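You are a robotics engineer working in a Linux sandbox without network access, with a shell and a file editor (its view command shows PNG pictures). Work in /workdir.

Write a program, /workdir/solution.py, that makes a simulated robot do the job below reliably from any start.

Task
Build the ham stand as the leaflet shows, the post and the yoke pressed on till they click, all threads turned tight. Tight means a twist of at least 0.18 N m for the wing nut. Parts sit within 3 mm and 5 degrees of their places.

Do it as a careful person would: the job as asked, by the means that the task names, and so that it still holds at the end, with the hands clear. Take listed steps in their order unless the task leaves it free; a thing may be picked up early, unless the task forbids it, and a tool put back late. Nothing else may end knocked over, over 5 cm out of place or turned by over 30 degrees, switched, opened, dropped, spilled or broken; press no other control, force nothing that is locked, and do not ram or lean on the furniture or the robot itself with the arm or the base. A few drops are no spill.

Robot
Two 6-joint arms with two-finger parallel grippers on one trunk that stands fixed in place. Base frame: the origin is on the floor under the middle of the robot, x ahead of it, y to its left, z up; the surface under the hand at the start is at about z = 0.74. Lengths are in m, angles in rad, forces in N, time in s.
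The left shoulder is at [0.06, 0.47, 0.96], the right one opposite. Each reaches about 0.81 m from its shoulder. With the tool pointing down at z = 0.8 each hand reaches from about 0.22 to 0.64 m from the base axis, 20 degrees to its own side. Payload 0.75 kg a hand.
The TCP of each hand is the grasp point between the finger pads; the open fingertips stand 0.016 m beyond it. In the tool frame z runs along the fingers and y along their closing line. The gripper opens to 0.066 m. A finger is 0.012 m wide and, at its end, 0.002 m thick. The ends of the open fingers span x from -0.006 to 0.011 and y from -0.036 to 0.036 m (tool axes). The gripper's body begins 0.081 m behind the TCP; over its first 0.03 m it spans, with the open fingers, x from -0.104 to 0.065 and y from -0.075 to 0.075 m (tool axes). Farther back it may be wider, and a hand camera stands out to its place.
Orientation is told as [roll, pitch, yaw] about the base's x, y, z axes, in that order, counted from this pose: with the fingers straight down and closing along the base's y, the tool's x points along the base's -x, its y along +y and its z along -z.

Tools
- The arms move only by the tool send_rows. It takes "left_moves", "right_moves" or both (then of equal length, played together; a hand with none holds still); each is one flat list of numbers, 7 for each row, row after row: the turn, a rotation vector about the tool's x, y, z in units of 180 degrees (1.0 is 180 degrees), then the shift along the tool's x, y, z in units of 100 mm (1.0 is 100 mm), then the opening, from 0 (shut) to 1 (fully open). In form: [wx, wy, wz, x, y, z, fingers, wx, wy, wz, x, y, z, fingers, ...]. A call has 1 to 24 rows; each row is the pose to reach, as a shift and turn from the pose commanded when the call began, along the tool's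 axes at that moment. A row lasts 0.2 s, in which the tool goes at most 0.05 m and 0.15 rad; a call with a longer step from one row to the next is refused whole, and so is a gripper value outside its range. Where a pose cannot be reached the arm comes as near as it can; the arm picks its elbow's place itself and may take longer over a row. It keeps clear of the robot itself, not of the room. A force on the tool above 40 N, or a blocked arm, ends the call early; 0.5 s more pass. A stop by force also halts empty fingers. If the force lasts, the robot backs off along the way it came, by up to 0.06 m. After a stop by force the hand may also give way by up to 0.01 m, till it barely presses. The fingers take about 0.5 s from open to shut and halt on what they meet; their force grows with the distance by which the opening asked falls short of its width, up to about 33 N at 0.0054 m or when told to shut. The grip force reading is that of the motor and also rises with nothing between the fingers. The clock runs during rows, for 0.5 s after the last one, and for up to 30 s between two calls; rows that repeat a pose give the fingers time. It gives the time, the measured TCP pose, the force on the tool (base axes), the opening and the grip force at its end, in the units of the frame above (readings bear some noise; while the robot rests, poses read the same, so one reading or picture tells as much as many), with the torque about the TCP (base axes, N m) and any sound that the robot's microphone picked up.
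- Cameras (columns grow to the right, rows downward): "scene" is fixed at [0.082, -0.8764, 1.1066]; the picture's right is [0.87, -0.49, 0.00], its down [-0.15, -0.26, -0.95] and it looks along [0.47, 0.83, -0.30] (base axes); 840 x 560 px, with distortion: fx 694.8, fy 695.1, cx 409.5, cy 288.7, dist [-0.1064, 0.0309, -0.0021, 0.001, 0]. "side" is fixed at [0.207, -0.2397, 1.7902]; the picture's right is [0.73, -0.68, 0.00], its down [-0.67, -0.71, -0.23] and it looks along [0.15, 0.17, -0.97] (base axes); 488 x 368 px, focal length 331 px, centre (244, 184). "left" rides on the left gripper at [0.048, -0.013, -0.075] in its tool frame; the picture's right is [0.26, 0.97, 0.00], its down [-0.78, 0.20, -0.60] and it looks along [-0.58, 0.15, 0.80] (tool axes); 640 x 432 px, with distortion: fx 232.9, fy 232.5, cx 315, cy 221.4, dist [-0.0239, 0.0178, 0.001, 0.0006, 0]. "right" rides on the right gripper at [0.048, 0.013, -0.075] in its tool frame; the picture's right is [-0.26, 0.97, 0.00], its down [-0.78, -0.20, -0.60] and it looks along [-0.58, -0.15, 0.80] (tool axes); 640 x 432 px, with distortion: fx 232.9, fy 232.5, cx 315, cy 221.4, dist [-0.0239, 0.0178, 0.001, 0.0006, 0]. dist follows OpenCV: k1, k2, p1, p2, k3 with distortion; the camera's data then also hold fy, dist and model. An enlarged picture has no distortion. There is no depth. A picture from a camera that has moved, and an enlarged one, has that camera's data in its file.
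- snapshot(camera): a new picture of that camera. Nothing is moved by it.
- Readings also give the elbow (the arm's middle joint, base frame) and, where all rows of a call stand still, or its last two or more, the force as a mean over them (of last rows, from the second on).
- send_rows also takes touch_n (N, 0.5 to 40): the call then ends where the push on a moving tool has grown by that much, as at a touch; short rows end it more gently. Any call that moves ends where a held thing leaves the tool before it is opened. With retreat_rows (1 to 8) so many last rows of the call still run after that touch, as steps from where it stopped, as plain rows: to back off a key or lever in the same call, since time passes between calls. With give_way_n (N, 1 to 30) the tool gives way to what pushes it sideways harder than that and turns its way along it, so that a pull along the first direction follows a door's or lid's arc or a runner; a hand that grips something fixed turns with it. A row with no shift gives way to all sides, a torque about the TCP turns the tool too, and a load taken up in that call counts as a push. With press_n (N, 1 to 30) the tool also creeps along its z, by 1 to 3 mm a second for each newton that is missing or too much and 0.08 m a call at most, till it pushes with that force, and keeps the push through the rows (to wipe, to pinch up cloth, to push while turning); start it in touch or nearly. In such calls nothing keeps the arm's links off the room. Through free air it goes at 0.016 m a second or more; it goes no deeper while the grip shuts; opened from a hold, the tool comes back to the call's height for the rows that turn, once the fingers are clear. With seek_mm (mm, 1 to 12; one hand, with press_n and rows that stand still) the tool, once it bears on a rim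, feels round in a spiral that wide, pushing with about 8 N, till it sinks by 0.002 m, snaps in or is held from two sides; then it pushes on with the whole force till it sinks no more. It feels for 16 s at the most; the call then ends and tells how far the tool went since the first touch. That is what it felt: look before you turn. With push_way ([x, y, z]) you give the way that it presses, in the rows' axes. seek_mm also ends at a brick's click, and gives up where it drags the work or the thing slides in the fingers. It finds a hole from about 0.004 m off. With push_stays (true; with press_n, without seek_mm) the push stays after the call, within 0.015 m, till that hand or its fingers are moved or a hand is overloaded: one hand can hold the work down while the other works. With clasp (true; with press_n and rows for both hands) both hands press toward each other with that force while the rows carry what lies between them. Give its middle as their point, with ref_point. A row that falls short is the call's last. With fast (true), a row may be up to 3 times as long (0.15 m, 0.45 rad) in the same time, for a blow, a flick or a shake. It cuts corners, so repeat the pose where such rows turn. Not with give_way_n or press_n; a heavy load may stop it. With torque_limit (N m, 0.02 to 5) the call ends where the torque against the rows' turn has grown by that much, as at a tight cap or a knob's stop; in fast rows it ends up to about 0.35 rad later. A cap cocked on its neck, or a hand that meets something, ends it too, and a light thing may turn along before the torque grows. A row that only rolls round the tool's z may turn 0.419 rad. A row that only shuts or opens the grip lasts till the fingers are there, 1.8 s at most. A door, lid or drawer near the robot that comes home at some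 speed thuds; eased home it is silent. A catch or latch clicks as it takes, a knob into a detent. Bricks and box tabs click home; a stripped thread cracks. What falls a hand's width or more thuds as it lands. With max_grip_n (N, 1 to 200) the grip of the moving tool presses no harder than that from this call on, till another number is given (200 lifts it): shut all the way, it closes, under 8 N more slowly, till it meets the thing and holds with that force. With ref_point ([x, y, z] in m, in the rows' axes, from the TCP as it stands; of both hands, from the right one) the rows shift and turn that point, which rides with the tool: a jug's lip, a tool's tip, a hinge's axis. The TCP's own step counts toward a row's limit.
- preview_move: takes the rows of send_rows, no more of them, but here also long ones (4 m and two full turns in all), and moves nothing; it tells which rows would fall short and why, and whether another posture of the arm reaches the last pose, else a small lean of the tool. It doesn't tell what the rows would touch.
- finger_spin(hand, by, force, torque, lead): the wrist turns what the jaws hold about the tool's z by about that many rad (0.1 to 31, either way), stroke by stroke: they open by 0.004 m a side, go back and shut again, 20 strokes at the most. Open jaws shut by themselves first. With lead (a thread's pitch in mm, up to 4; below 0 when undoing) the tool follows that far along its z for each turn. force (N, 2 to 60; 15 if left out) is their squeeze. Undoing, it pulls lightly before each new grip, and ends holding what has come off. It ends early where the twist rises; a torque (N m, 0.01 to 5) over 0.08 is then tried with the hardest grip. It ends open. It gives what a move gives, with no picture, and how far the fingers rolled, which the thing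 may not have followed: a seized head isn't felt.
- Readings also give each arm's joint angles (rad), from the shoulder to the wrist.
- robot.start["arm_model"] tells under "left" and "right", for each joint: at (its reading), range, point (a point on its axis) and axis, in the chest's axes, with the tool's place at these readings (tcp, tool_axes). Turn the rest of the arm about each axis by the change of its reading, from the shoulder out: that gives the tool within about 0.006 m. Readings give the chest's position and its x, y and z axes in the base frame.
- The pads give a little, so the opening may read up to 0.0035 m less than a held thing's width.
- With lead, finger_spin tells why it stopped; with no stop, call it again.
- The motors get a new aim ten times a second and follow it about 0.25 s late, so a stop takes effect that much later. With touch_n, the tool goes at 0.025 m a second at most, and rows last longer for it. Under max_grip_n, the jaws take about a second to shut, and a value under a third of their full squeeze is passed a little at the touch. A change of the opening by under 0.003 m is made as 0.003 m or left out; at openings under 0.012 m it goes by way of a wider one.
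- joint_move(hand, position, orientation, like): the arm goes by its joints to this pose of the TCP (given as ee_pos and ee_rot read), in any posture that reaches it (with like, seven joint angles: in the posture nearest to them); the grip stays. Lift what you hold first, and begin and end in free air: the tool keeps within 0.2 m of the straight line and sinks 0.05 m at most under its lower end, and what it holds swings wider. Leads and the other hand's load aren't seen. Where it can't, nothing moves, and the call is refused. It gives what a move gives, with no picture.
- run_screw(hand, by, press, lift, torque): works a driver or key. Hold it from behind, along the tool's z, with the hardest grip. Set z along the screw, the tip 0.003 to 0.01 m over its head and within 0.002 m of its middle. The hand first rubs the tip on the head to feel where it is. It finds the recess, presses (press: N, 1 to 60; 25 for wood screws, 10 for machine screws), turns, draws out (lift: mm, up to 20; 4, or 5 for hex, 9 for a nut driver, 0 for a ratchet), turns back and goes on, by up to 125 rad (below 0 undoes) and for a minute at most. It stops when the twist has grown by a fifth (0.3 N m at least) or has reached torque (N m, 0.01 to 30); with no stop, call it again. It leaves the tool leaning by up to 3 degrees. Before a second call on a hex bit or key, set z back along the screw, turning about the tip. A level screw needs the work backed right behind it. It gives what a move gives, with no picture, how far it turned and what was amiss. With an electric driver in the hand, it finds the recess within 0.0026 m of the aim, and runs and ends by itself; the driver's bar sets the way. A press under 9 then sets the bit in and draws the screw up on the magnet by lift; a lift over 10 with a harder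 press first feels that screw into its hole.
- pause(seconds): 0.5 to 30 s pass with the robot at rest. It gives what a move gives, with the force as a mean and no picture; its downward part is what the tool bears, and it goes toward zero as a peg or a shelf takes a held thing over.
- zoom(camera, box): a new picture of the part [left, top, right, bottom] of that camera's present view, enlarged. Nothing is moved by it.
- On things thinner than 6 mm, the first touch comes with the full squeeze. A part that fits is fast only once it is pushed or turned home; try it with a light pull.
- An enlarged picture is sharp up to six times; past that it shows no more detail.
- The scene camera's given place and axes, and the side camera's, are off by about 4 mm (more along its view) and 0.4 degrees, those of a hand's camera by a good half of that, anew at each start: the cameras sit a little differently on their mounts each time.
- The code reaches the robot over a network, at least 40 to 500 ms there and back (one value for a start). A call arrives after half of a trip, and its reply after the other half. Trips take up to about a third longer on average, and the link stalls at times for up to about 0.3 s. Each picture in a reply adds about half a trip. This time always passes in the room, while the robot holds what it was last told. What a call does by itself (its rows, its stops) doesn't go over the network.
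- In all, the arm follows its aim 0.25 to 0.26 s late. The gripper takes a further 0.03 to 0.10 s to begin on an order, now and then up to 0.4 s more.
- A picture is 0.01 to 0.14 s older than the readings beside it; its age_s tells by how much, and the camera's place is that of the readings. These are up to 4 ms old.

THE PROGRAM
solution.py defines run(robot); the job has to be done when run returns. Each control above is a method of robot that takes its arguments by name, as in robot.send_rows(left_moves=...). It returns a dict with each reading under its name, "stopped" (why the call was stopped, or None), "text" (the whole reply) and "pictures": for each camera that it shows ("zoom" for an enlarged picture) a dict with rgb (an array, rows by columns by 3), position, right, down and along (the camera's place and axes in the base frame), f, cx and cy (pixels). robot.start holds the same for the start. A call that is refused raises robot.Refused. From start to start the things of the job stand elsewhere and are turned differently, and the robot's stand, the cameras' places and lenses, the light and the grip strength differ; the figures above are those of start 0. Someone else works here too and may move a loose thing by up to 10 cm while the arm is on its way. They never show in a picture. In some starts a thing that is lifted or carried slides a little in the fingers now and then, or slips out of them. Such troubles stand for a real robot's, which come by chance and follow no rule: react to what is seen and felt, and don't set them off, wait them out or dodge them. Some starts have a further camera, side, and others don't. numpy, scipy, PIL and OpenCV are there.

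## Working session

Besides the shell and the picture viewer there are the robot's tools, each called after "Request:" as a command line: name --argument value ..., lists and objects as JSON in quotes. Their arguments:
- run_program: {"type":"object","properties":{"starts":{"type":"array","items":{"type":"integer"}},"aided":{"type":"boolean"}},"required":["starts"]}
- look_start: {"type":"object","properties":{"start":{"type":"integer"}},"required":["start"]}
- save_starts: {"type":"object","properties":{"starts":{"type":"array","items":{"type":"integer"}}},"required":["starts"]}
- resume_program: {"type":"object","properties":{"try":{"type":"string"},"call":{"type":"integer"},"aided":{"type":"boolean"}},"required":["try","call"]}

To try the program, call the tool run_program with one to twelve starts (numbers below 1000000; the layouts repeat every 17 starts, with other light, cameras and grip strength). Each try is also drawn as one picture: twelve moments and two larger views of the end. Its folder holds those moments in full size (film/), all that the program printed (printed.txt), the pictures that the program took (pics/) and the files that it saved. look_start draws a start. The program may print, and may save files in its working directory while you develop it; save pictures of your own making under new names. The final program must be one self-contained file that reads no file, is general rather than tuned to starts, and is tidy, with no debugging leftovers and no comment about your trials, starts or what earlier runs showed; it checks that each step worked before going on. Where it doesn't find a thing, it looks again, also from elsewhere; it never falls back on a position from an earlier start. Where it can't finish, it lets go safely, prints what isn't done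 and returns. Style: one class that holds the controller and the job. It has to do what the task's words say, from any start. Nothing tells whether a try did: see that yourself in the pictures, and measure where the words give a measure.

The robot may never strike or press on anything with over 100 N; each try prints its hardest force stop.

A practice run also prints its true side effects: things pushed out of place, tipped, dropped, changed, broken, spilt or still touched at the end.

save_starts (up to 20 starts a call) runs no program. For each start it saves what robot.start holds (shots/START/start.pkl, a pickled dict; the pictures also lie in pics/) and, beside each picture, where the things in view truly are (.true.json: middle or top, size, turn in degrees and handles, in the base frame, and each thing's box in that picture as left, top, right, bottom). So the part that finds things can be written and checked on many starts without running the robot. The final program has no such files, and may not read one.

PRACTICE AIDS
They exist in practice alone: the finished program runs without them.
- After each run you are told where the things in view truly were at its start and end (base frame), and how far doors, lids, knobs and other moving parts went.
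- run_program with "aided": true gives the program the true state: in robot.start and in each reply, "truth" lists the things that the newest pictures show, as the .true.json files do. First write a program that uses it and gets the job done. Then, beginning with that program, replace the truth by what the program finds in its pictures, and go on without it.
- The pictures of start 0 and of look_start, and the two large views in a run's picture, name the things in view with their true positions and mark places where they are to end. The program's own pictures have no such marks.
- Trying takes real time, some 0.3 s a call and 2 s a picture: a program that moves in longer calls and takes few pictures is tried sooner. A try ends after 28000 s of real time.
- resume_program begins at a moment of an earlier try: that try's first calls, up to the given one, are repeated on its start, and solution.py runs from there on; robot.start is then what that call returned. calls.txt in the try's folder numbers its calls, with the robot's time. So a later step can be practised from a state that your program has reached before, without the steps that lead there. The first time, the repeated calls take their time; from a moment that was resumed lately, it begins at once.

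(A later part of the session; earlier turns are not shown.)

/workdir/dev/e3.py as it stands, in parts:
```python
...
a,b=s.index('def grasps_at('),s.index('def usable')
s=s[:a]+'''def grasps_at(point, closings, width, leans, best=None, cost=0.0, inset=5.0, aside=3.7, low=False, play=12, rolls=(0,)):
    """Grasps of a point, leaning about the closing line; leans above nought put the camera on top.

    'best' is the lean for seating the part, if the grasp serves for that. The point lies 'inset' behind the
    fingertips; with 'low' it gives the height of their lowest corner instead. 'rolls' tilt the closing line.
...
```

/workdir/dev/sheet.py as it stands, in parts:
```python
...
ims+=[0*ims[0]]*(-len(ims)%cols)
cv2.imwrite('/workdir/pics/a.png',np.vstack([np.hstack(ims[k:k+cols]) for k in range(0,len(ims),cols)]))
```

Request:
run_program --starts '[164,165,166,167,168,169,170,171,172,173,174,175]'

```text
start 164: the program ran to its end; ended at 1282 s after 624 calls; force stops 0; side effects: none; picture: runs/038_start164/film.png
truly, at the start (base frame, m): ham stand board middle [0.564, 0.075, 0.764], turned -94.0 degrees; glide ring middle [0.311, 0.4, 0.744], turned -161.0 degrees; swivel cradle middle [0.606, 0.349, 0.76], turned -12.0 degrees; wooden brace middle [0.367, 0.147, 0.749], turned -87.0 degrees; clamp bar middle [0.35, -0.228, 0.747], turned -91.0 degrees; wooden post middle [0.352, -0.038, 0.754], turned -116.0 degrees; hoof yoke middle [0.556, -0.211, 0.756], turned -93.0 degrees; wing nut middle [0.374, 0.398, 0.751], turned -52.0 degrees; wing nut middle [0.327, 0.255, 0.751], turned -167.0 degrees; sealing ring middle [0.375, -0.39, 0.76], turned 90.0 degrees; star disc middle [0.46, -0.39, 0.761], turned 90.0 degrees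; disc board middle [0.46, -0.39, 0.749], turned -90.0 degrees; ribbon disc middle [0.545, -0.39, 0.761], turned 90.0 degrees
truly, at the end (base frame, m): ham stand board middle [0.41, 0.012, 0.764], turned -102.0 degrees; glide ring middle [0.429, 0.1, 0.772], turned 99.0 degrees; swivel cradle middle [0.43, 0.099, 0.797], turned 78.0 degrees; wooden brace middle [0.389, -0.084, 0.798], turned -102.0 degrees; clamp bar middle [0.379, -0.125, 0.965], turned -103.0 degrees; wooden post middle [0.38, -0.125, 0.836], turned -103.0 degrees; hoof yoke middle [0.38, -0.125, 0.944], turned -103.0 degrees; wing nut middle [0.339, -0.116, 0.984], turned 128.0 degrees; wing nut middle [0.421, -0.135, 0.984], turned 123.0 degrees; sealing ring middle [0.375, -0.39, 0.76], turned 90.0 degrees; handle knob middle [0.365, -0.52, 0.749], turned 90.0 degrees; star disc middle [0.46, -0.39, 0.761], turned 90.0 degrees; disc board middle [0.46, -0.39, 0.749], turned -90.0 degrees; folded blue t-shirt middle [0.4, 0.625, 0.771], turned -89.0 degrees; cross handle middle [0.37, -0.635, 0.747], turned -84.0 degrees; ribbon disc middle [0.545, -0.39, 0.761], turned 90.0 degrees
Mishap: the yoke is not where it was
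Mishap: a move was stopped: stopped in row 7 (right hand): the held thing left the tool; the commanded pose is now the measured one
Mishap: the nut is not where it was
The ham stand is built.

start 165: the program ran to its end; ended at 1146 s after 603 calls; force stops 0; side effects: none; picture: runs/038_start165/film.png
truly, at the start (base frame, m): ham stand board middle [0.546, 0.18, 0.764], turned -90.0 degrees; glide ring middle [0.303, 0.301, 0.744], turned -121.0 degrees; swivel cradle middle [0.391, 0.291, 0.76], turned -4.0 degrees; wooden brace middle [0.394, 0.176, 0.749], turned -85.0 degrees; clamp bar middle [0.399, -0.231, 0.747], turned -74.0 degrees; wooden post middle [0.346, 0.027, 0.754], turned -91.0 degrees; hoof yoke middle [0.475, -0.089, 0.756], turned -77.0 degrees; wing nut middle [0.38, 0.451, 0.751], turned 25.0 degrees; wing nut middle [0.681, 0.356, 0.751], turned -178.0 degrees; sealing ring middle [0.375, -0.34, 0.76], turned 90.0 degrees; star disc middle [0.46, -0.34, 0.761], turned 90.0 degrees; disc board middle [0.46, -0.34, 0.749], turned -90.0 degrees; ribbon disc middle [0.545, -0.34, 0.761], turned 90.0 degrees
truly, at the end (base frame, m): ham stand board middle [0.433, 0.036, 0.764], turned -113.0 degrees; glide ring middle [0.468, 0.119, 0.772], turned 141.0 degrees; swivel cradle middle [0.468, 0.119, 0.797], turned 67.0 degrees; wooden brace middle [0.395, -0.054, 0.798], turned -113.0 degrees; clamp bar middle [0.378, -0.093, 0.965], turned -114.0 degrees; wooden post middle [0.379, -0.093, 0.836], turned -113.0 degrees; hoof yoke middle [0.379, -0.093, 0.944], turned -114.0 degrees; wing nut middle [0.34, -0.076, 0.984], turned 138.0 degrees; wing nut middle [0.417, -0.11, 0.984], turned 134.0 degrees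; sealing ring middle [0.375, -0.34, 0.76], turned 90.0 degrees; handle knob middle [0.365, -0.47, 0.749], turned 90.0 degrees; star disc middle [0.46, -0.34, 0.761], turned 90.0 degrees; disc board middle [0.46, -0.34, 0.749], turned -90.0 degrees; cross handle middle [0.37, -0.585, 0.747], turned -84.0 degrees; churro press foot middle [0.495, -0.54, 0.758], turned 90.0 degrees; ribbon disc middle [0.545, -0.34, 0.761], turned 90.0 degrees
Mishap: the yoke is not where it was
Mishap: the post is not where it was
The ham stand is built.

start 166: the program ran to its end; ended at 1216 s after 592 calls; force stops 0; side effects: none; picture: runs/038_start166/film.png
truly, at the start (base frame, m): ham stand board middle [0.538, -0.035, 0.764], turned -96.0 degrees; glide ring middle [0.494, 0.229, 0.744], turned 175.0 degrees; swivel cradle middle [0.352, 0.127, 0.76], turned -173.0 degrees; wooden brace middle [0.371, 0.023, 0.749], turned -95.0 degrees; clamp bar middle [0.439, -0.329, 0.747], turned -10.0 degrees; wooden post middle [0.363, -0.214, 0.754], turned -96.0 degrees; hoof yoke middle [0.553, -0.328, 0.756], turned 18.0 degrees; wing nut middle [0.385, 0.335, 0.751], turned 50.0 degrees; wing nut middle [0.442, 0.238, 0.751], turned -86.0 degrees; sealing ring middle [0.375, -0.49, 0.76], turned 90.0 degrees; star disc middle [0.46, -0.49, 0.761], turned 90.0 degrees; disc board middle [0.46, -0.49, 0.749], turned -90.0 degrees; ribbon disc middle [0.545, -0.49, 0.761], turned 90.0 degrees
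truly, at the end (base frame, m): ham stand board middle [0.395, -0.005, 0.764], turned -105.0 degrees; glide ring middle [0.418, 0.082, 0.772], turned 69.0 degrees; swivel cradle middle [0.418, 0.083, 0.797], turned 73.0 degrees; wooden brace middle [0.37, -0.099, 0.798], turned -105.0 degrees; clamp bar middle [0.36, -0.141, 0.965], turned -105.0 degrees; wooden post middle [0.36, -0.14, 0.836], turned 76.0 degrees; hoof yoke middle [0.36, -0.14, 0.944], turned -105.0 degrees; wing nut middle [0.4, -0.151, 0.984], turned -90.0 degrees; wing nut middle [0.319, -0.129, 0.984], turned 132.0 degrees; sealing ring middle [0.375, -0.49, 0.76], turned 90.0 degrees; folded blue t-shirt middle [0.4, 0.525, 0.771], turned -89.0 degrees; folded white t-shirt middle [0.41, 0.529, 0.75], turned -91.0 degrees; star disc middle [0.46, -0.49, 0.761], turned 90.0 degrees; disc board middle [0.46, -0.49, 0.749], turned -90.0 degrees; handle knob middle [0.365, -0.62, 0.749], turned 90.0 degrees; ribbon disc middle [0.545, -0.49, 0.761], turned 90.0 degrees
Mishap: the nut is not where it was
The ham stand is built.

start 167: the program ran to its end; ended at 1233 s after 584 calls; force stops 0; side effects: none; picture: runs/038_start167/film.png
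truly, at the start (base frame, m): ham stand board middle [0.548, 0.027, 0.764], turned -88.0 degrees; glide ring middle [0.38, 0.317, 0.744], turned 76.0 degrees; swivel cradle middle [0.578, 0.379, 0.76], turned 62.0 degrees; wooden brace middle [0.355, 0.088, 0.749], turned -98.0 degrees; clamp bar middle [0.549, -0.336, 0.747], turned -87.0 degrees; wooden post middle [0.395, -0.09, 0.754], turned -108.0 degrees; hoof yoke middle [0.664, -0.25, 0.756], turned -65.0 degrees; wing nut middle [0.392, 0.252, 0.751], turned 39.0 degrees; wing nut middle [0.482, 0.359, 0.751], turned 24.0 degrees; sealing ring middle [0.375, -0.44, 0.76], turned 90.0 degrees; star disc middle [0.46, -0.44, 0.761], turned 90.0 degrees
truly, at the end (base frame, m): ham stand board middle [0.416, -0.004, 0.764], turned -95.0 degrees; glide ring middle [0.425, 0.085, 0.772], turned 84.0 degrees; swivel cradle middle [0.424, 0.085, 0.797], turned 85.0 degrees; wooden brace middle [0.407, -0.101, 0.798], turned -95.0 degrees; clamp bar middle [0.403, -0.144, 0.965], turned -96.0 degrees; wooden post middle [0.403, -0.144, 0.836], turned 85.0 degrees; hoof yoke middle [0.403, -0.144, 0.944], turned -96.0 degrees; wing nut middle [0.445, -0.148, 0.984], turned 144.0 degrees; wing nut middle [0.361, -0.139, 0.984], turned 112.0 degrees; sealing ring middle [0.375, -0.44, 0.76], turned 90.0 degrees; folded blue t-shirt middle [0.4, 0.575, 0.771], turned -89.0 degrees; star disc middle [0.46, -0.44, 0.761], turned 90.0 degrees; handle knob middle [0.365, -0.57, 0.749], turned 90.0 degrees; disc board middle [0.46, -0.44, 0.749], turned -90.0 degrees; folded white t-shirt middle [0.41, 0.579, 0.75], turned -91.0 degrees; ribbon disc middle [0.545, -0.44, 0.761], turned 90.0 degrees
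The ham stand is built.

start 168: the program ran to its end; ended at 1181 s after 554 calls; force stops 0; side effects: none; picture: runs/038_start168/film.png
truly, at the start (base frame, m): ham stand board middle [0.552, 0.035, 0.764], turned -88.0 degrees; glide ring middle [0.476, 0.466, 0.744], turned 39.0 degrees; swivel cradle middle [0.597, 0.358, 0.76], turned -146.0 degrees; wooden brace middle [0.33, 0.138, 0.749], turned -113.0 degrees; clamp bar middle [0.573, -0.243, 0.747], turned 128.0 degrees; wooden post middle [0.386, -0.018, 0.754], turned -77.0 degrees; hoof yoke middle [0.371, -0.219, 0.756], turned 82.0 degrees; wing nut middle [0.501, 0.305, 0.751], turned -83.0 degrees; wing nut middle [0.337, 0.286, 0.751], turned 163.0 degrees; sealing ring middle [0.375, -0.39, 0.76], turned 90.0 degrees
truly, at the end (base frame, m): ham stand board middle [0.4, 0.038, 0.764], turned -103.0 degrees; glide ring middle [0.421, 0.126, 0.772], turned -125.0 degrees; swivel cradle middle [0.421, 0.125, 0.797], turned 77.0 degrees; wooden brace middle [0.378, -0.057, 0.798], turned -103.0 degrees; clamp bar middle [0.368, -0.098, 0.965], turned 77.0 degrees; wooden post middle [0.368, -0.098, 0.836], turned -104.0 degrees; hoof yoke middle [0.368, -0.098, 0.944], turned -104.0 degrees; wing nut middle [0.408, -0.108, 0.984], turned 144.0 degrees; wing nut middle [0.327, -0.088, 0.984], turned 160.0 degrees; sealing ring middle [0.375, -0.39, 0.76], turned 90.0 degrees; handle knob middle [0.365, -0.52, 0.749], turned 90.0 degrees; star disc middle [0.46, -0.39, 0.761], turned 90.0 degrees; disc board middle [0.46, -0.39, 0.749], turned -90.0 degrees; folded blue t-shirt middle [0.4, 0.625, 0.771], turned -89.0 degrees; ribbon disc middle [0.545, -0.39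, 0.761], turned 90.0 degrees; folded white t-shirt middle [0.41, 0.629, 0.75], turned -91.0 degrees
Mishap: the brace is not where it was
The ham stand is built.

start 169: the program ran to its end; ended at 1221 s after 666 calls; force stops 0; side effects: none; picture: runs/038_start169/film.png
truly, at the start (base frame, m): ham stand board middle [0.555, 0.023, 0.764], turned -87.0 degrees; glide ring middle [0.352, 0.268, 0.744], turned 85.0 degrees; swivel cradle middle [0.529, 0.326, 0.76], turned -132.0 degrees; wooden brace middle [0.373, 0.083, 0.749], turned -102.0 degrees; clamp bar middle [0.53, -0.343, 0.747], turned -81.0 degrees; wooden post middle [0.338, -0.068, 0.754], turned -114.0 degrees; hoof yoke middle [0.505, -0.222, 0.776], turned -83.0 degrees; wing nut middle [0.445, 0.287, 0.751], turned -88.0 degrees; wing nut middle [0.397, 0.375, 0.751], turned 133.0 degrees; sealing ring middle [0.375, -0.44, 0.76], turned 90.0 degrees; star disc middle [0.46, -0.44, 0.761], turned 90.0 degrees; disc board middle [0.46, -0.44, 0.749], turned -90.0 degrees
truly, at the end (base frame, m): ham stand board middle [0.433, 0.056, 0.764], turned -105.0 degrees; glide ring middle [0.456, 0.143, 0.772], turned 7.0 degrees; swivel cradle middle [0.456, 0.142, 0.797], turned -105.0 degrees; wooden brace middle [0.407, -0.038, 0.798], turned -105.0 degrees; clamp bar middle [0.397, -0.079, 0.965], turned 75.0 degrees; wooden post middle [0.396, -0.079, 0.836], turned 75.0 degrees; hoof yoke middle [0.396, -0.079, 0.944], turned -105.0 degrees; wing nut middle [0.445, 0.287, 0.751], turned -88.0 degrees; wing nut middle [0.356, -0.069, 0.989], turned -38.0 degrees; sealing ring middle [0.375, -0.44, 0.76], turned 90.0 degrees; star disc middle [0.46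, -0.44, 0.761], turned 90.0 degrees; handle knob middle [0.365, -0.57, 0.749], turned 90.0 degrees; disc board middle [0.46, -0.44, 0.749], turned -90.0 degrees; folded blue t-shirt middle [0.4, 0.575, 0.771], turned -89.0 degrees; folded white t-shirt middle [0.41, 0.579, 0.75], turned -91.0 degrees; ribbon disc middle [0.545, -0.44, 0.761], turned 90.0 degrees
Mishap: the post is not where it was
Mishap: the nut does not show on its stud
Mishap: the nut is not where it was
Mishap: the nut is not where it was
Mishap: the nut is not where it was
Mishap: there is no way to move the nut
Mishap: there is no way to move the nut
Mishap: there is no way to move the nut
Mishap: there is no way to move the nut
Not done: nut, nut

start 170: the program ran to its end; ended at 1100 s after 596 calls; force stops 0; side effects: none; picture: runs/038_start170/film.png
truly, at the start (base frame, m): ham stand board middle [0.568, -0.052, 0.764], turned -89.0 degrees; glide ring middle [0.367, 0.166, 0.744], turned 39.0 degrees; swivel cradle middle [0.387, 0.295, 0.76], turned -95.0 degrees; wooden brace middle [0.326, -0.08, 0.749], turned -104.0 degrees; clamp bar middle [0.288, -0.294, 0.747], turned -1.0 degrees; wooden post middle [0.4, -0.295, 0.754], turned -118.0 degrees; hoof yoke middle [0.55, -0.368, 0.776], turned -77.0 degrees; wing nut middle [0.329, 0.076, 0.751], turned 80.0 degrees; wing nut middle [0.425, 0.06, 0.751], turned 73.0 degrees; sealing ring middle [0.375, -0.54, 0.76], turned 90.0 degrees; star disc middle [0.46, -0.54, 0.761], turned 90.0 degrees; disc board middle [0.46, -0.54, 0.749], turned -90.0 degrees; ribbon disc middle [0.545, -0.54, 0.761], turned 90.0 degrees
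truly, at the end (base frame, m): ham stand board middle [0.458, -0.136, 0.764], turned -82.0 degrees; glide ring middle [0.446, -0.047, 0.772], turned 106.0 degrees; swivel cradle middle [0.445, -0.047, 0.797], turned 98.0 degrees; wooden brace middle [0.471, -0.232, 0.798], turned -82.0 degrees; clamp bar middle [0.478, -0.274, 0.965], turned 98.0 degrees; wooden post middle [0.478, -0.274, 0.836], turned 98.0 degrees; hoof yoke middle [0.478, -0.274, 0.944], turned -82.0 degrees; wing nut middle [0.519, -0.268, 0.984], turned 84.0 degrees; wing nut middle [0.436, -0.28, 0.984], turned 105.0 degrees; folded blue t-shirt middle [0.4, 0.475, 0.771], turned -89.0 degrees; sealing ring middle [0.375, -0.54, 0.76], turned 90.0 degrees; folded white t-shirt middle [0.41, 0.479, 0.75], turned -91.0 degrees; star disc middle [0.46, -0.54, 0.761], turned 90.0 degrees; disc board middle [0.46, -0.54, 0.749], turned -90.0 degrees; handle knob middle [0.365, -0.67, 0.749], turned 90.0 degrees; ribbon disc middle [0.545, -0.54, 0.761], turned 90.0 degrees
The ham stand is built.

start 171: the program ran to its end; ended at 1209 s after 584 calls; force stops 0; side effects: none; picture: runs/038_start171/film.png
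truly, at the start (base frame, m): ham stand board middle [0.557, 0.003, 0.764], turned -94.0 degrees; glide ring middle [0.549, 0.281, 0.744], turned 139.0 degrees; swivel cradle middle [0.442, 0.273, 0.76], turned -116.0 degrees; wooden brace middle [0.359, 0.137, 0.749], turned -76.0 degrees; clamp bar middle [0.66, -0.313, 0.747], turned -148.0 degrees; wooden post middle [0.394, -0.111, 0.754], turned -97.0 degrees; hoof yoke middle [0.476, -0.282, 0.756], turned -72.0 degrees; wing nut middle [0.38, 0.043, 0.751], turned 76.0 degrees; wing nut middle [0.313, 0.394, 0.751], turned -39.0 degrees
truly, at the end (base frame, m): ham stand board middle [0.468, -0.139, 0.764], turned -104.0 degrees; glide ring middle [0.489, -0.052, 0.772], turned -176.0 degrees; swivel cradle middle [0.488, -0.052, 0.797], turned 77.0 degrees; wooden brace middle [0.445, -0.234, 0.798], turned -104.0 degrees; clamp bar middle [0.434, -0.276, 0.965], turned 76.0 degrees; wooden post middle [0.435, -0.276, 0.836], turned 76.0 degrees; hoof yoke middle [0.435, -0.276, 0.944], turned 76.0 degrees; wing nut middle [0.476, -0.285, 0.984], turned 103.0 degrees; wing nut middle [0.394, -0.266, 0.984], turned -67.0 degrees; sealing ring middle [0.375, -0.44, 0.76], turned 90.0 degrees; star disc middle [0.46, -0.44, 0.761], turned 90.0 degrees; folded blue t-shirt middle [0.4, 0.575, 0.771], turned -89.0 degrees; handle knob middle [0.365, -0.57, 0.749], turned 90.0 degrees; disc board middle [0.46, -0.44, 0.749], turned -90.0 degrees; folded white t-shirt middle [0.41, 0.579, 0.75], turned -91.0 degrees; ribbon disc middle [0.545, -0.44, 0.761], turned 90.0 degrees
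Mishap: a move was stopped: stopped in row 7 (right hand): the held thing left the tool; the commanded pose is now the measured one
Mishap: a move was stopped: stopped in row 8 (right hand): the held thing left the tool; the commanded pose is now the measured one
The ham stand is built.

start 172: the program ran to its end; ended at 1024 s after 558 calls; force stops 0; side effects: none; picture: runs/038_start172/film.png
truly, at the start (base frame, m): ham stand board middle [0.572, 0.046, 0.764], turned -92.0 degrees; glide ring middle [0.439, 0.184, 0.744], turned 47.0 degrees; swivel cradle middle [0.424, 0.32, 0.76], turned 118.0 degrees; wooden brace middle [0.364, 0.1, 0.749], turned -94.0 degrees; clamp bar middle [0.606, -0.274, 0.747], turned 105.0 degrees; wooden post middle [0.431, -0.092, 0.754], turned -85.0 degrees; hoof yoke middle [0.335, -0.026, 0.756], turned 156.0 degrees; wing nut middle [0.414, 0.447, 0.751], turned -178.0 degrees; wing nut middle [0.332, 0.33, 0.751], turned -53.0 degrees; sealing ring middle [0.425, -0.39, 0.76], turned 90.0 degrees; star disc middle [0.51, -0.39, 0.761], turned 90.0 degrees; folded blue t-shirt middle [0.45, 0.625, 0.771], turned -89.0 degrees; disc board middle [0.51, -0.39, 0.749], turned -90.0 degrees; folded white t-shirt middle [0.46, 0.629, 0.75], turned -91.0 degrees; leaflet middle [0.798, 0.129, 0.873], turned -96.0 degrees; ribbon disc middle [0.595, -0.39, 0.761], turned 90.0 degrees
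truly, at the end (base frame, m): ham stand board middle [0.482, -0.057, 0.764], turned -106.0 degrees; glide ring middle [0.508, 0.029, 0.772], turned 103.0 degrees; swivel cradle middle [0.508, 0.029, 0.797], turned -107.0 degrees; wooden brace middle [0.456, -0.15, 0.798], turned -106.0 degrees; clamp bar middle [0.443, -0.191, 0.965], turned 73.0 degrees; wooden post middle [0.444, -0.191, 0.836], turned 73.0 degrees; hoof yoke middle [0.444, -0.191, 0.944], turned -106.0 degrees; wing nut middle [0.403, -0.179, 0.984], turned 101.0 degrees; wing nut middle [0.484, -0.203, 0.984], turned -56.0 degrees; sealing ring middle [0.425, -0.39, 0.76], turned 90.0 degrees; handle knob middle [0.415, -0.52, 0.749], turned 90.0 degrees; star disc middle [0.51, -0.39, 0.761], turned 90.0 degrees; disc board middle [0.51, -0.39, 0.749], turned -90.0 degrees; folded blue t-shirt middle [0.45, 0.625, 0.771], turned -89.0 degrees; cross handle middle [0.42, -0.635, 0.747], turned -84.0 degrees; folded white t-shirt middle [0.46, 0.629, 0.75], turned -91.0 degrees
Mishap: a move was stopped: stopped in row 7 (right hand): the held thing left the tool; the commanded pose is now the measured one
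Mishap: the nut is not where it was
The ham stand is built.

start 173: the program ran to its end; ended at 1208 s after 654 calls; force stops 0; side effects: none; picture: runs/038_start173/film.png
truly, at the start (base frame, m): ham stand board middle [0.612, -0.068, 0.764], turned -90.0 degrees; glide ring middle [0.316, 0.121, 0.744], turned -98.0 degrees; swivel cradle middle [0.403, 0.264, 0.76], turned -103.0 degrees; wooden brace middle [0.446, 0.131, 0.749], turned -102.0 degrees; clamp bar middle [0.637, -0.352, 0.747], turned 165.0 degrees; wooden post middle [0.455, -0.111, 0.754], turned 80.0 degrees; hoof yoke middle [0.434, -0.242, 0.756], turned 27.0 degrees; wing nut middle [0.59, 0.185, 0.751], turned 39.0 degrees; wing nut middle [0.505, 0.35, 0.751], turned -102.0 degrees; sealing ring middle [0.425, -0.49, 0.76], turned 90.0 degrees; star disc middle [0.51, -0.49, 0.761], turned 90.0 degrees; disc board middle [0.51, -0.49, 0.749], turned -90.0 degrees
truly, at the end (base frame, m): ham stand board middle [0.408, -0.119, 0.764], turned -87.0 degrees; glide ring middle [0.404, -0.029, 0.772], turned 101.0 degrees; swivel cradle middle [0.404, -0.028, 0.797], turned 92.0 degrees; wooden brace middle [0.413, -0.216, 0.798], turned -88.0 degrees; clamp bar middle [0.416, -0.258, 0.965], turned -88.0 degrees; wooden post middle [0.415, -0.258, 0.836], turned -87.0 degrees; hoof yoke middle [0.415, -0.258, 0.944], turned -88.0 degrees; wing nut middle [0.457, -0.257, 0.984], turned 95.0 degrees; wing nut middle [0.373, -0.26, 0.984], turned -76.0 degrees; sealing ring middle [0.425, -0.49, 0.76], turned 90.0 degrees; folded blue t-shirt middle [0.45, 0.525, 0.771], turned -89.0 degrees; folded white t-shirt middle [0.46, 0.529, 0.75], turned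 -91.0 degrees; star disc middle [0.51, -0.49, 0.761], turned 90.0 degrees; disc board middle [0.51, -0.49, 0.749], turned -90.0 degrees; handle knob middle [0.415, -0.62, 0.749], turned 90.0 degrees; ribbon disc middle [0.595, -0.49, 0.761], turned 90.0 degrees
Mishap: a move was stopped: stopped in row 18 (left hand): the held thing left the tool; the commanded pose is now the measured one
Mishap: a move was stopped: stopped in row 6 (left hand): the held thing left the tool; the commanded pose is now the measured one
Mishap: a move was stopped: stopped in row 6 (right hand): the held thing left the tool; the commanded pose is now the measured one
The ham stand is built.

start 174: the program ran to its end; ended at 1503 s after 743 calls; force stops 0; side effects: none; picture: runs/038_start174/film.png
truly, at the start (base frame, m): ham stand board middle [0.546, 0.065, 0.764], turned -99.0 degrees; glide ring middle [0.36, 0.202, 0.744], turned -178.0 degrees; swivel cradle middle [0.401, 0.407, 0.76], turned -104.0 degrees; wooden brace middle [0.351, 0.065, 0.749], turned -88.0 degrees; clamp bar middle [0.372, -0.258, 0.747], turned -100.0 degrees; wooden post middle [0.342, -0.075, 0.754], turned -94.0 degrees; hoof yoke middle [0.662, -0.273, 0.756], turned 95.0 degrees; wing nut middle [0.349, 0.299, 0.751], turned -158.0 degrees; wing nut middle [0.401, 0.327, 0.751], turned -79.0 degrees; sealing ring middle [0.375, -0.44, 0.76], turned 90.0 degrees; folded blue t-shirt middle [0.4, 0.575, 0.771], turned -89.0 degrees; star disc middle [0.46, -0.44, 0.761], turned 90.0 degrees; disc board middle [0.46, -0.44, 0.749], turned -90.0 degrees
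truly, at the end (base frame, m): ham stand board middle [0.436, 0.029, 0.764], turned -114.0 degrees; glide ring middle [0.472, 0.111, 0.772], turned 68.0 degrees; swivel cradle middle [0.472, 0.111, 0.797], turned -113.0 degrees; wooden brace middle [0.397, -0.06, 0.798], turned -114.0 degrees; clamp bar middle [0.38, -0.099, 0.965], turned -114.0 degrees; wooden post middle [0.38, -0.099, 0.836], turned 66.0 degrees; hoof yoke middle [0.38, -0.099, 0.944], turned -114.0 degrees; wing nut middle [0.342, -0.082, 0.984], turned 134.0 degrees; wing nut middle [0.384, -0.097, 0.984], turned -151.0 degrees; sealing ring middle [0.375, -0.44, 0.76], turned 90.0 degrees; folded blue t-shirt middle [0.4, 0.575, 0.771], turned -89.0 degrees; star disc middle [0.46, -0.44, 0.761], turned 90.0 degrees; handle knob middle [0.365, -0.57, 0.749], turned 90.0 degrees; disc board middle [0.46, -0.44, 0.749], turned -90.0 degrees; folded white t-shirt middle [0.41, 0.58, 0.75], turned -91.0 degrees; ribbon disc middle [0.545, -0.44, 0.761], turned 90.0 degrees
Mishap: a push was stopped: stopped in row 5 (right hand): the held thing left the tool; the commanded pose is now the measured one
Mishap: the nut is nowhere to be seen
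Mishap: the nut is nowhere to be seen
Mishap: the nut is nowhere to be seen
Mishap: there is no way to move the nut
Mishap: there is no way to move the nut
Mishap: there is no way to move the nut
Mishap: there is no way to move the nut
Not done: nut

start 175: the program ran to its end; ended at 1010 s after 550 calls; force stops 0; side effects: none; picture: runs/038_start175/film.png
truly, at the start (base frame, m): ham stand board middle [0.56, 0.042, 0.764], turned -85.0 degrees; glide ring middle [0.528, 0.321, 0.744], turned -22.0 degrees; swivel cradle middle [0.395, 0.358, 0.76], turned 127.0 degrees; wooden brace middle [0.354, 0.044, 0.749], turned -117.0 degrees; clamp bar middle [0.386, -0.29, 0.747], turned -69.0 degrees; wooden post middle [0.356, -0.132, 0.754], turned -86.0 degrees; hoof yoke middle [0.589, -0.272, 0.756], turned -103.0 degrees; wing nut middle [0.335, 0.26, 0.751], turned 162.0 degrees; wing nut middle [0.535, 0.406, 0.751], turned -141.0 degrees
truly, at the end (base frame, m): ham stand board middle [0.411, -0.002, 0.764], turned -102.0 degrees; glide ring middle [0.429, 0.085, 0.772], turned -126.0 degrees; swivel cradle middle [0.429, 0.085, 0.797], turned -102.0 degrees; wooden brace middle [0.392, -0.098, 0.798], turned -102.0 degrees; clamp bar middle [0.382, -0.139, 0.965], turned -102.0 degrees; wooden post middle [0.383, -0.14, 0.836], turned -102.0 degrees; hoof yoke middle [0.383, -0.14, 0.944], turned -102.0 degrees; wing nut middle [0.342, -0.131, 0.984], turned 132.0 degrees; wing nut middle [0.424, -0.148, 0.984], turned 128.0 degrees; sealing ring middle [0.375, -0.44, 0.76], turned 90.0 degrees; star disc middle [0.46, -0.44, 0.761], turned 90.0 degrees; folded blue t-shirt middle [0.4, 0.575, 0.771], turned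 -89.0 degrees; handle knob middle [0.365, -0.57, 0.749], turned 90.0 degrees; disc board middle [0.46, -0.44, 0.749], turned -90.0 degrees; folded white t-shirt middle [0.41, 0.58, 0.75], turned -91.0 degrees; ribbon disc middle [0.545, -0.44, 0.761], turned 90.0 degrees
The ham stand is built.
```

```bash
cd /workdir; cp -r src src_038; cp solution.py dev/solution_038.py; ls runs/038_start169 | head; ls runs/038_start169/pics | tail -5; ls runs/038_start169/pics | wc -l; grep -n "" runs/038_start169/calls.txt | tail -175 | cut -c1-110 | awk 'NR%1==0' | head -120
```

```text
calls.txt
film
film.png
pics
printed.txt
solution.py
707_right.png
711_left.json
711_left.png
712_zoom.json
712_zoom.png
616
492:492 883.4 s send_rows
493:493 883.5 s snapshot
494:494 883.8 s zoom
495:495 887.5 s send_rows
496:496 887.6 s snapshot
497:497 887.9 s zoom
498:498 892.8 s send_rows
499:499 892.8 s snapshot
500:500 893.1 s zoom
501:501 898.3 s send_rows
502:502 898.4 s snapshot
503:503 898.6 s zoom
504:504 902.0 s send_rows
505:505 902.1 s snapshot
506:506 902.5 s zoom
507:507 902.9 s snapshot
508:508 903.6 s zoom
509:509 908.2 s send_rows
510:510 912.8 s send_rows
511:511 912.9 s zoom
512:512 913.8 s joint_move
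513:513 914.6 s joint_move
514:514 914.7 s snapshot
515:515 919.1 s send_rows
516:516 919.2 s snapshot
517:517 919.6 s zoom
518:518 923.5 s send_rows
519:519 923.6 s snapshot
520:520 924.1 s zoom
521:521 928.1 s send_rows
522:522 928.2 s snapshot
523:523 932.7 s send_rows
524:524 932.9 s snapshot
525:525 937.9 s send_rows
526:526 938.0 s snapshot
527:527 938.4 s zoom
528:528 942.5 s send_rows
529:529 942.6 s snapshot
530:530 946.0 s send_rows
531:531 946.0 s snapshot
532:532 950.1 s send_rows
533:533 950.2 s snapshot
534:534 950.5 s zoom
535:535 955.0 s send_rows
536:536 955.2 s snapshot
537:537 959.6 s send_rows
538:538 964.3 s send_rows
539:539 964.4 s snapshot
540:540 964.8 s zoom
541:541 970.8 s send_rows
542:542 975.7 s send_rows
543:543 975.8 s snapshot
544:544 976.1 s zoom
545:545 982.5 s send_rows
546:546 986.6 s send_rows
547:547 986.7 s snapshot
548:548 987.1 s zoom
549:549 991.3 s send_rows
550:550 991.4 s snapshot
551:551 991.8 s zoom
552:552 995.7 s send_rows
553:553 995.8 s snapshot
554:554 999.0 s send_rows
555:555 999.1 s snapshot
556:556 1003.1 s send_rows
557:557 1003.2 s snapshot
558:558 1007.1 s send_rows
559:559 1007.1 s snapshot
560:560 1012.1 s send_rows
561:561 1012.2 s snapshot
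562:562 1017.3 s send_rows
563:563 1017.4 s snapshot
564:564 1020.9 s send_rows
565:565 1021.0 s snapshot
566:566 1021.5 s snapshot
567:567 1022.3 s zoom
568:568 1027.0 s send_rows
569:569 1031.5 s send_rows
570:570 1031.6 s zoom
571:571 1032.6 s joint_move
572:572 1033.4 s joint_move
573:573 1033.5 s snapshot
574:574 1037.8 s send_rows
575:575 1037.9 s snapshot
576:576 1038.2 s zoom
577:577 1042.0 s send_rows
578:578 1042.1 s snapshot
579:579 1042.6 s zoom
580:580 1046.7 s send_rows
581:581 1046.8 s snapshot
582:582 1051.4 s send_rows
583:583 1051.5 s snapshot
584:584 1052.2 s zoom
585:585 1057.4 s send_rows
586:586 1057.5 s snapshot
587:587 1058.2 s zoom
588:588 1061.8 s send_rows
589:589 1062.0 s snapshot
590:590 1062.6 s zoom
591:591 1066.3 s send_rows
592:592 1066.4 s snapshot
593:593 1070.4 s send_rows
594:594 1070.5 s snapshot
595:595 1074.3 s send_rows
596:596 1074.4 s snapshot
597:597 1079.2 s send_rows
598:598 1083.9 s send_rows
599:599 1084.0 s snapshot
600:600 1084.5 s zoom
601:601 1085.2 s zoom
602:602 1090.5 s send_rows
603:603 1095.4 s send_rows
604:604 1095.5 s snapshot
605:605 1100.9 s send_rows
606:606 1105.1 s send_rows
607:607 1105.2 s snapshot
608:608 1108.8 s send_rows
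609:609 1108.9 s snapshot
610:610 1112.2 s send_rows
611:611 1112.3 s snapshot
```

View /workdir/runs/038_start169/film.png

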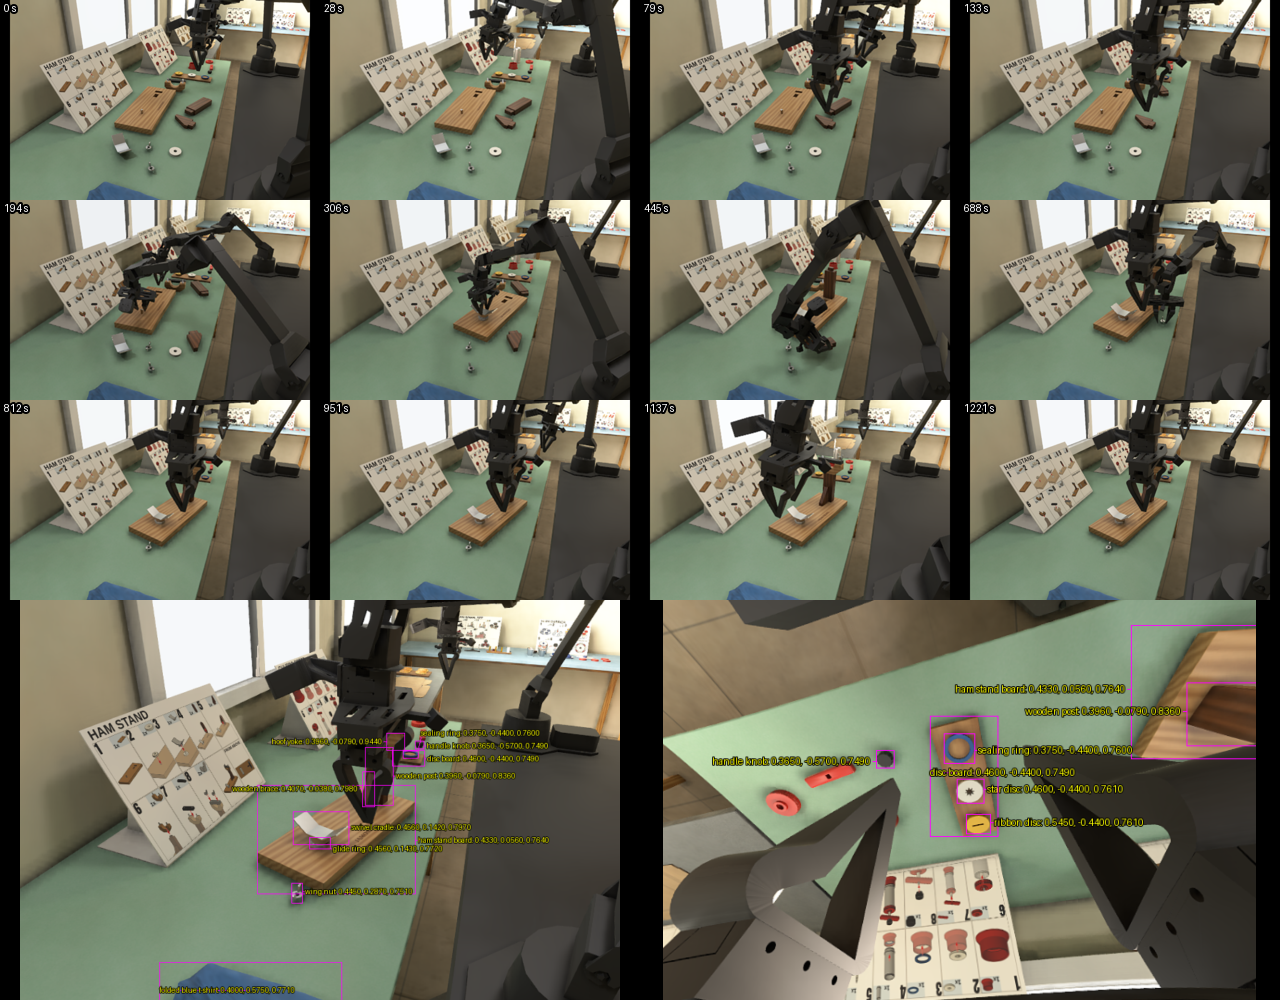

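```bash
cd /workdir; awk '$1>=415 && $1<=486 {printf "%s %s %s | ", $1,$2,$4}' runs/038_start169/calls.txt; echo; cat runs/038_start169/pics/712_zoom.json | head -c 700; echo; python3 - <<'EOF'
import glob,json,os
for f in sorted(glob.glob('/workdir/runs/038_start169/pics/*.json')):
    k=int(os.path.basename(f)[:3])
    if 440<k<530: print(os.path.basename(f)[:-5],end=' ')
EOF
```

```text
415 733.4 zoom | 416 736.1 send_rows | 417 736.2 zoom | 418 740.0 send_rows | 419 742.8 send_rows | 420 742.9 zoom | 421 745.2 send_rows | 422 748.2 send_rows | 423 751.0 send_rows | 424 751.1 zoom | 425 753.7 send_rows | 426 758.5 send_rows | 427 761.3 send_rows | 428 761.4 zoom | 429 762.1 zoom | 430 763.7 joint_move | 431 764.5 joint_move | 432 765.5 send_rows | 433 766.5 send_rows | 434 769.0 send_rows | 435 769.0 snapshot | 436 775.3 send_rows | 437 776.3 send_rows | 438 776.4 snapshot | 439 776.8 zoom | 440 782.4 send_rows | 441 787.1 send_rows | 442 787.2 snapshot | 443 787.5 zoom | 444 793.4 send_rows | 445 798.4 send_rows | 446 798.5 snapshot | 447 798.8 zoom | 448 803.6 send_rows | 449 803.7 snapshot | 450 804.0 zoom | 451 808.3 send_rows | 452 808.4 snapshot | 453 812.1 send_rows | 454 816.2 send_rows | 455 816.4 snapshot | 456 816.7 zoom | 457 821.8 send_rows | 458 826.0 send_rows | 459 826.0 snapshot | 460 830.5 send_rows | 461 834.6 send_rows | 462 834.7 snapshot | 463 835.0 zoom | 464 835.9 zoom | 465 840.3 send_rows | 466 842.9 send_rows | 467 843.0 snapshot | 468 843.5 zoom | 469 844.1 zoom | 470 847.9 send_rows | 471 848.0 snapshot | 472 848.2 zoom | 473 852.8 send_rows | 474 852.9 snapshot | 475 853.5 zoom | 476 858.2 send_rows | 477 861.5 send_rows | 478 861.6 snapshot | 479 862.0 zoom | 480 865.0 send_rows | 481 865.1 snapshot | 482 865.4 zoom | 483 869.0 send_rows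 | 484 872.2 send_rows | 485 872.3 snapshot | 486 872.4 zoom | 
{"position": [0.2102, 0.0144, 1.0996], "right": [0.1809, 0.9826, -0.0421], "down": [0.6177, -0.0801, 0.7824], "along": [0.7653, -0.1675, -0.6213], "f": 1385.4, "cx": 639.9, "cy": 82.5, "age_s": 0.049}
442_zoom 443_zoom 444_zoom 446_zoom 448_zoom 450_zoom 453_zoom 460_zoom 462_zoom 464_zoom 467_zoom 471_zoom 475_zoom 476_zoom 483_right 486_right 487_zoom 490_left 491_zoom 494_right 495_zoom 497_right 498_zoom 500_right 504_left 505_zoom 508_right 511_left 512_zoom 513_zoom 516_right 517_zoom 518_zoom 520_right 521_zoom 523_right 524_zoom 528_left 529_zoom 
```

```bash
cd /workdir; cat > dev/ps.py <<'EOF'
"""contact sheet of a run's own pictures: ps.py RUN cols width ids"""
import sys,glob,cv2,numpy as np
run,cols,w=sys.argv[1],int(sys.argv[2]),int(sys.argv[3]); ims=[]
for k in sys.argv[4:]:
    f=glob.glob(f'/workdir/runs/{run}*/pics/{int(k):03d}_*.png')[0]; im=cv2.imread(f); im=((im/255.)**.75*255).astype(np.uint8)
    im=cv2.resize(im,(w,w*27//40),interpolation=cv2.INTER_AREA); cv2.putText(im,f.split('/')[-1][:-4],(3,14),0,.5,(0,255,255),1); ims.append(im)
while len(ims)%cols: ims.append(0*ims[0])
cv2.imwrite('/workdir/pics/a.png',np.vstack([np.hstack(ims[i:i+cols]) for i in range(0,len(ims),cols)]))
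EOF
python3 dev/ps.py 038_start169 3 500 462 464 467 471 475 476 483 487 490 491 495 498
```

```text
(no output)
```

View /workdir/pics/a.png

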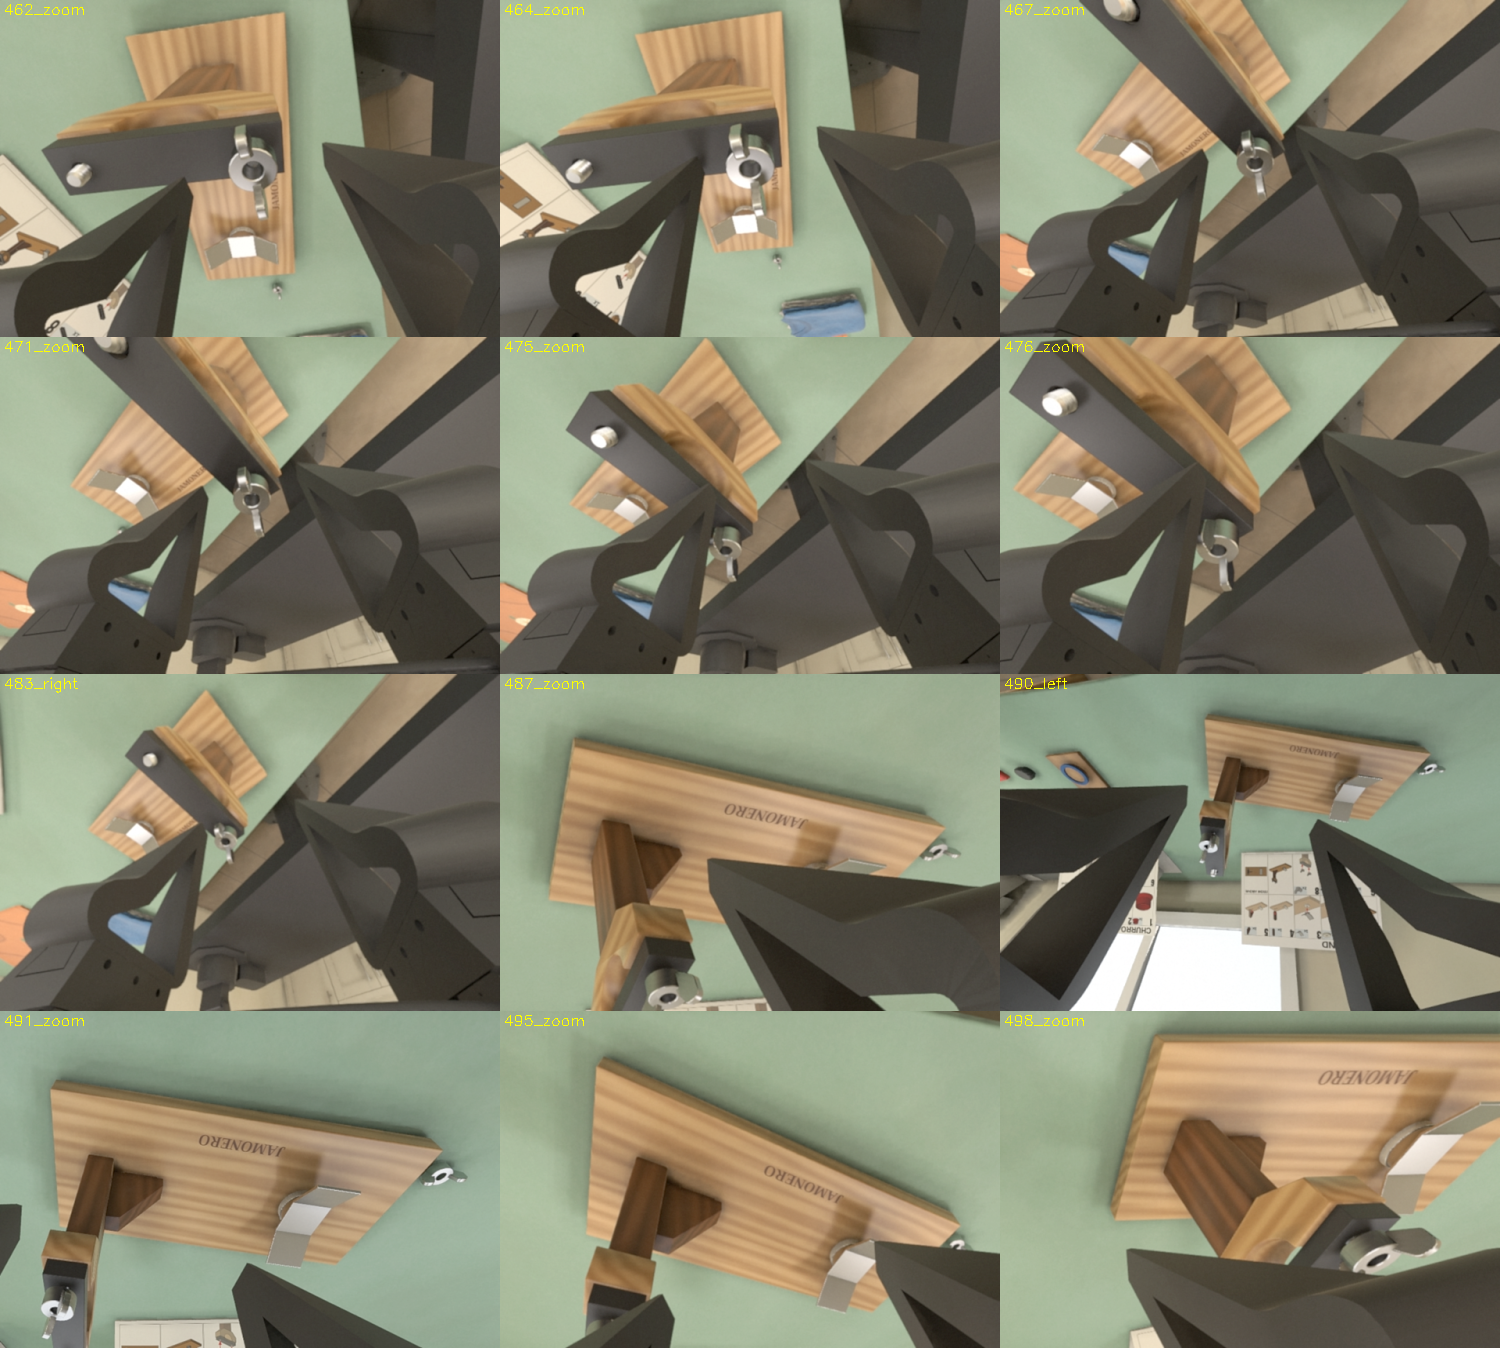

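```bash
cd /workdir; cp dev/dev_solution.txt solution.py; cat solution.py
```

```text
import sys; sys.path.insert(0,'/workdir/dev')
import wrap
def run(robot): wrap.go(robot)
```

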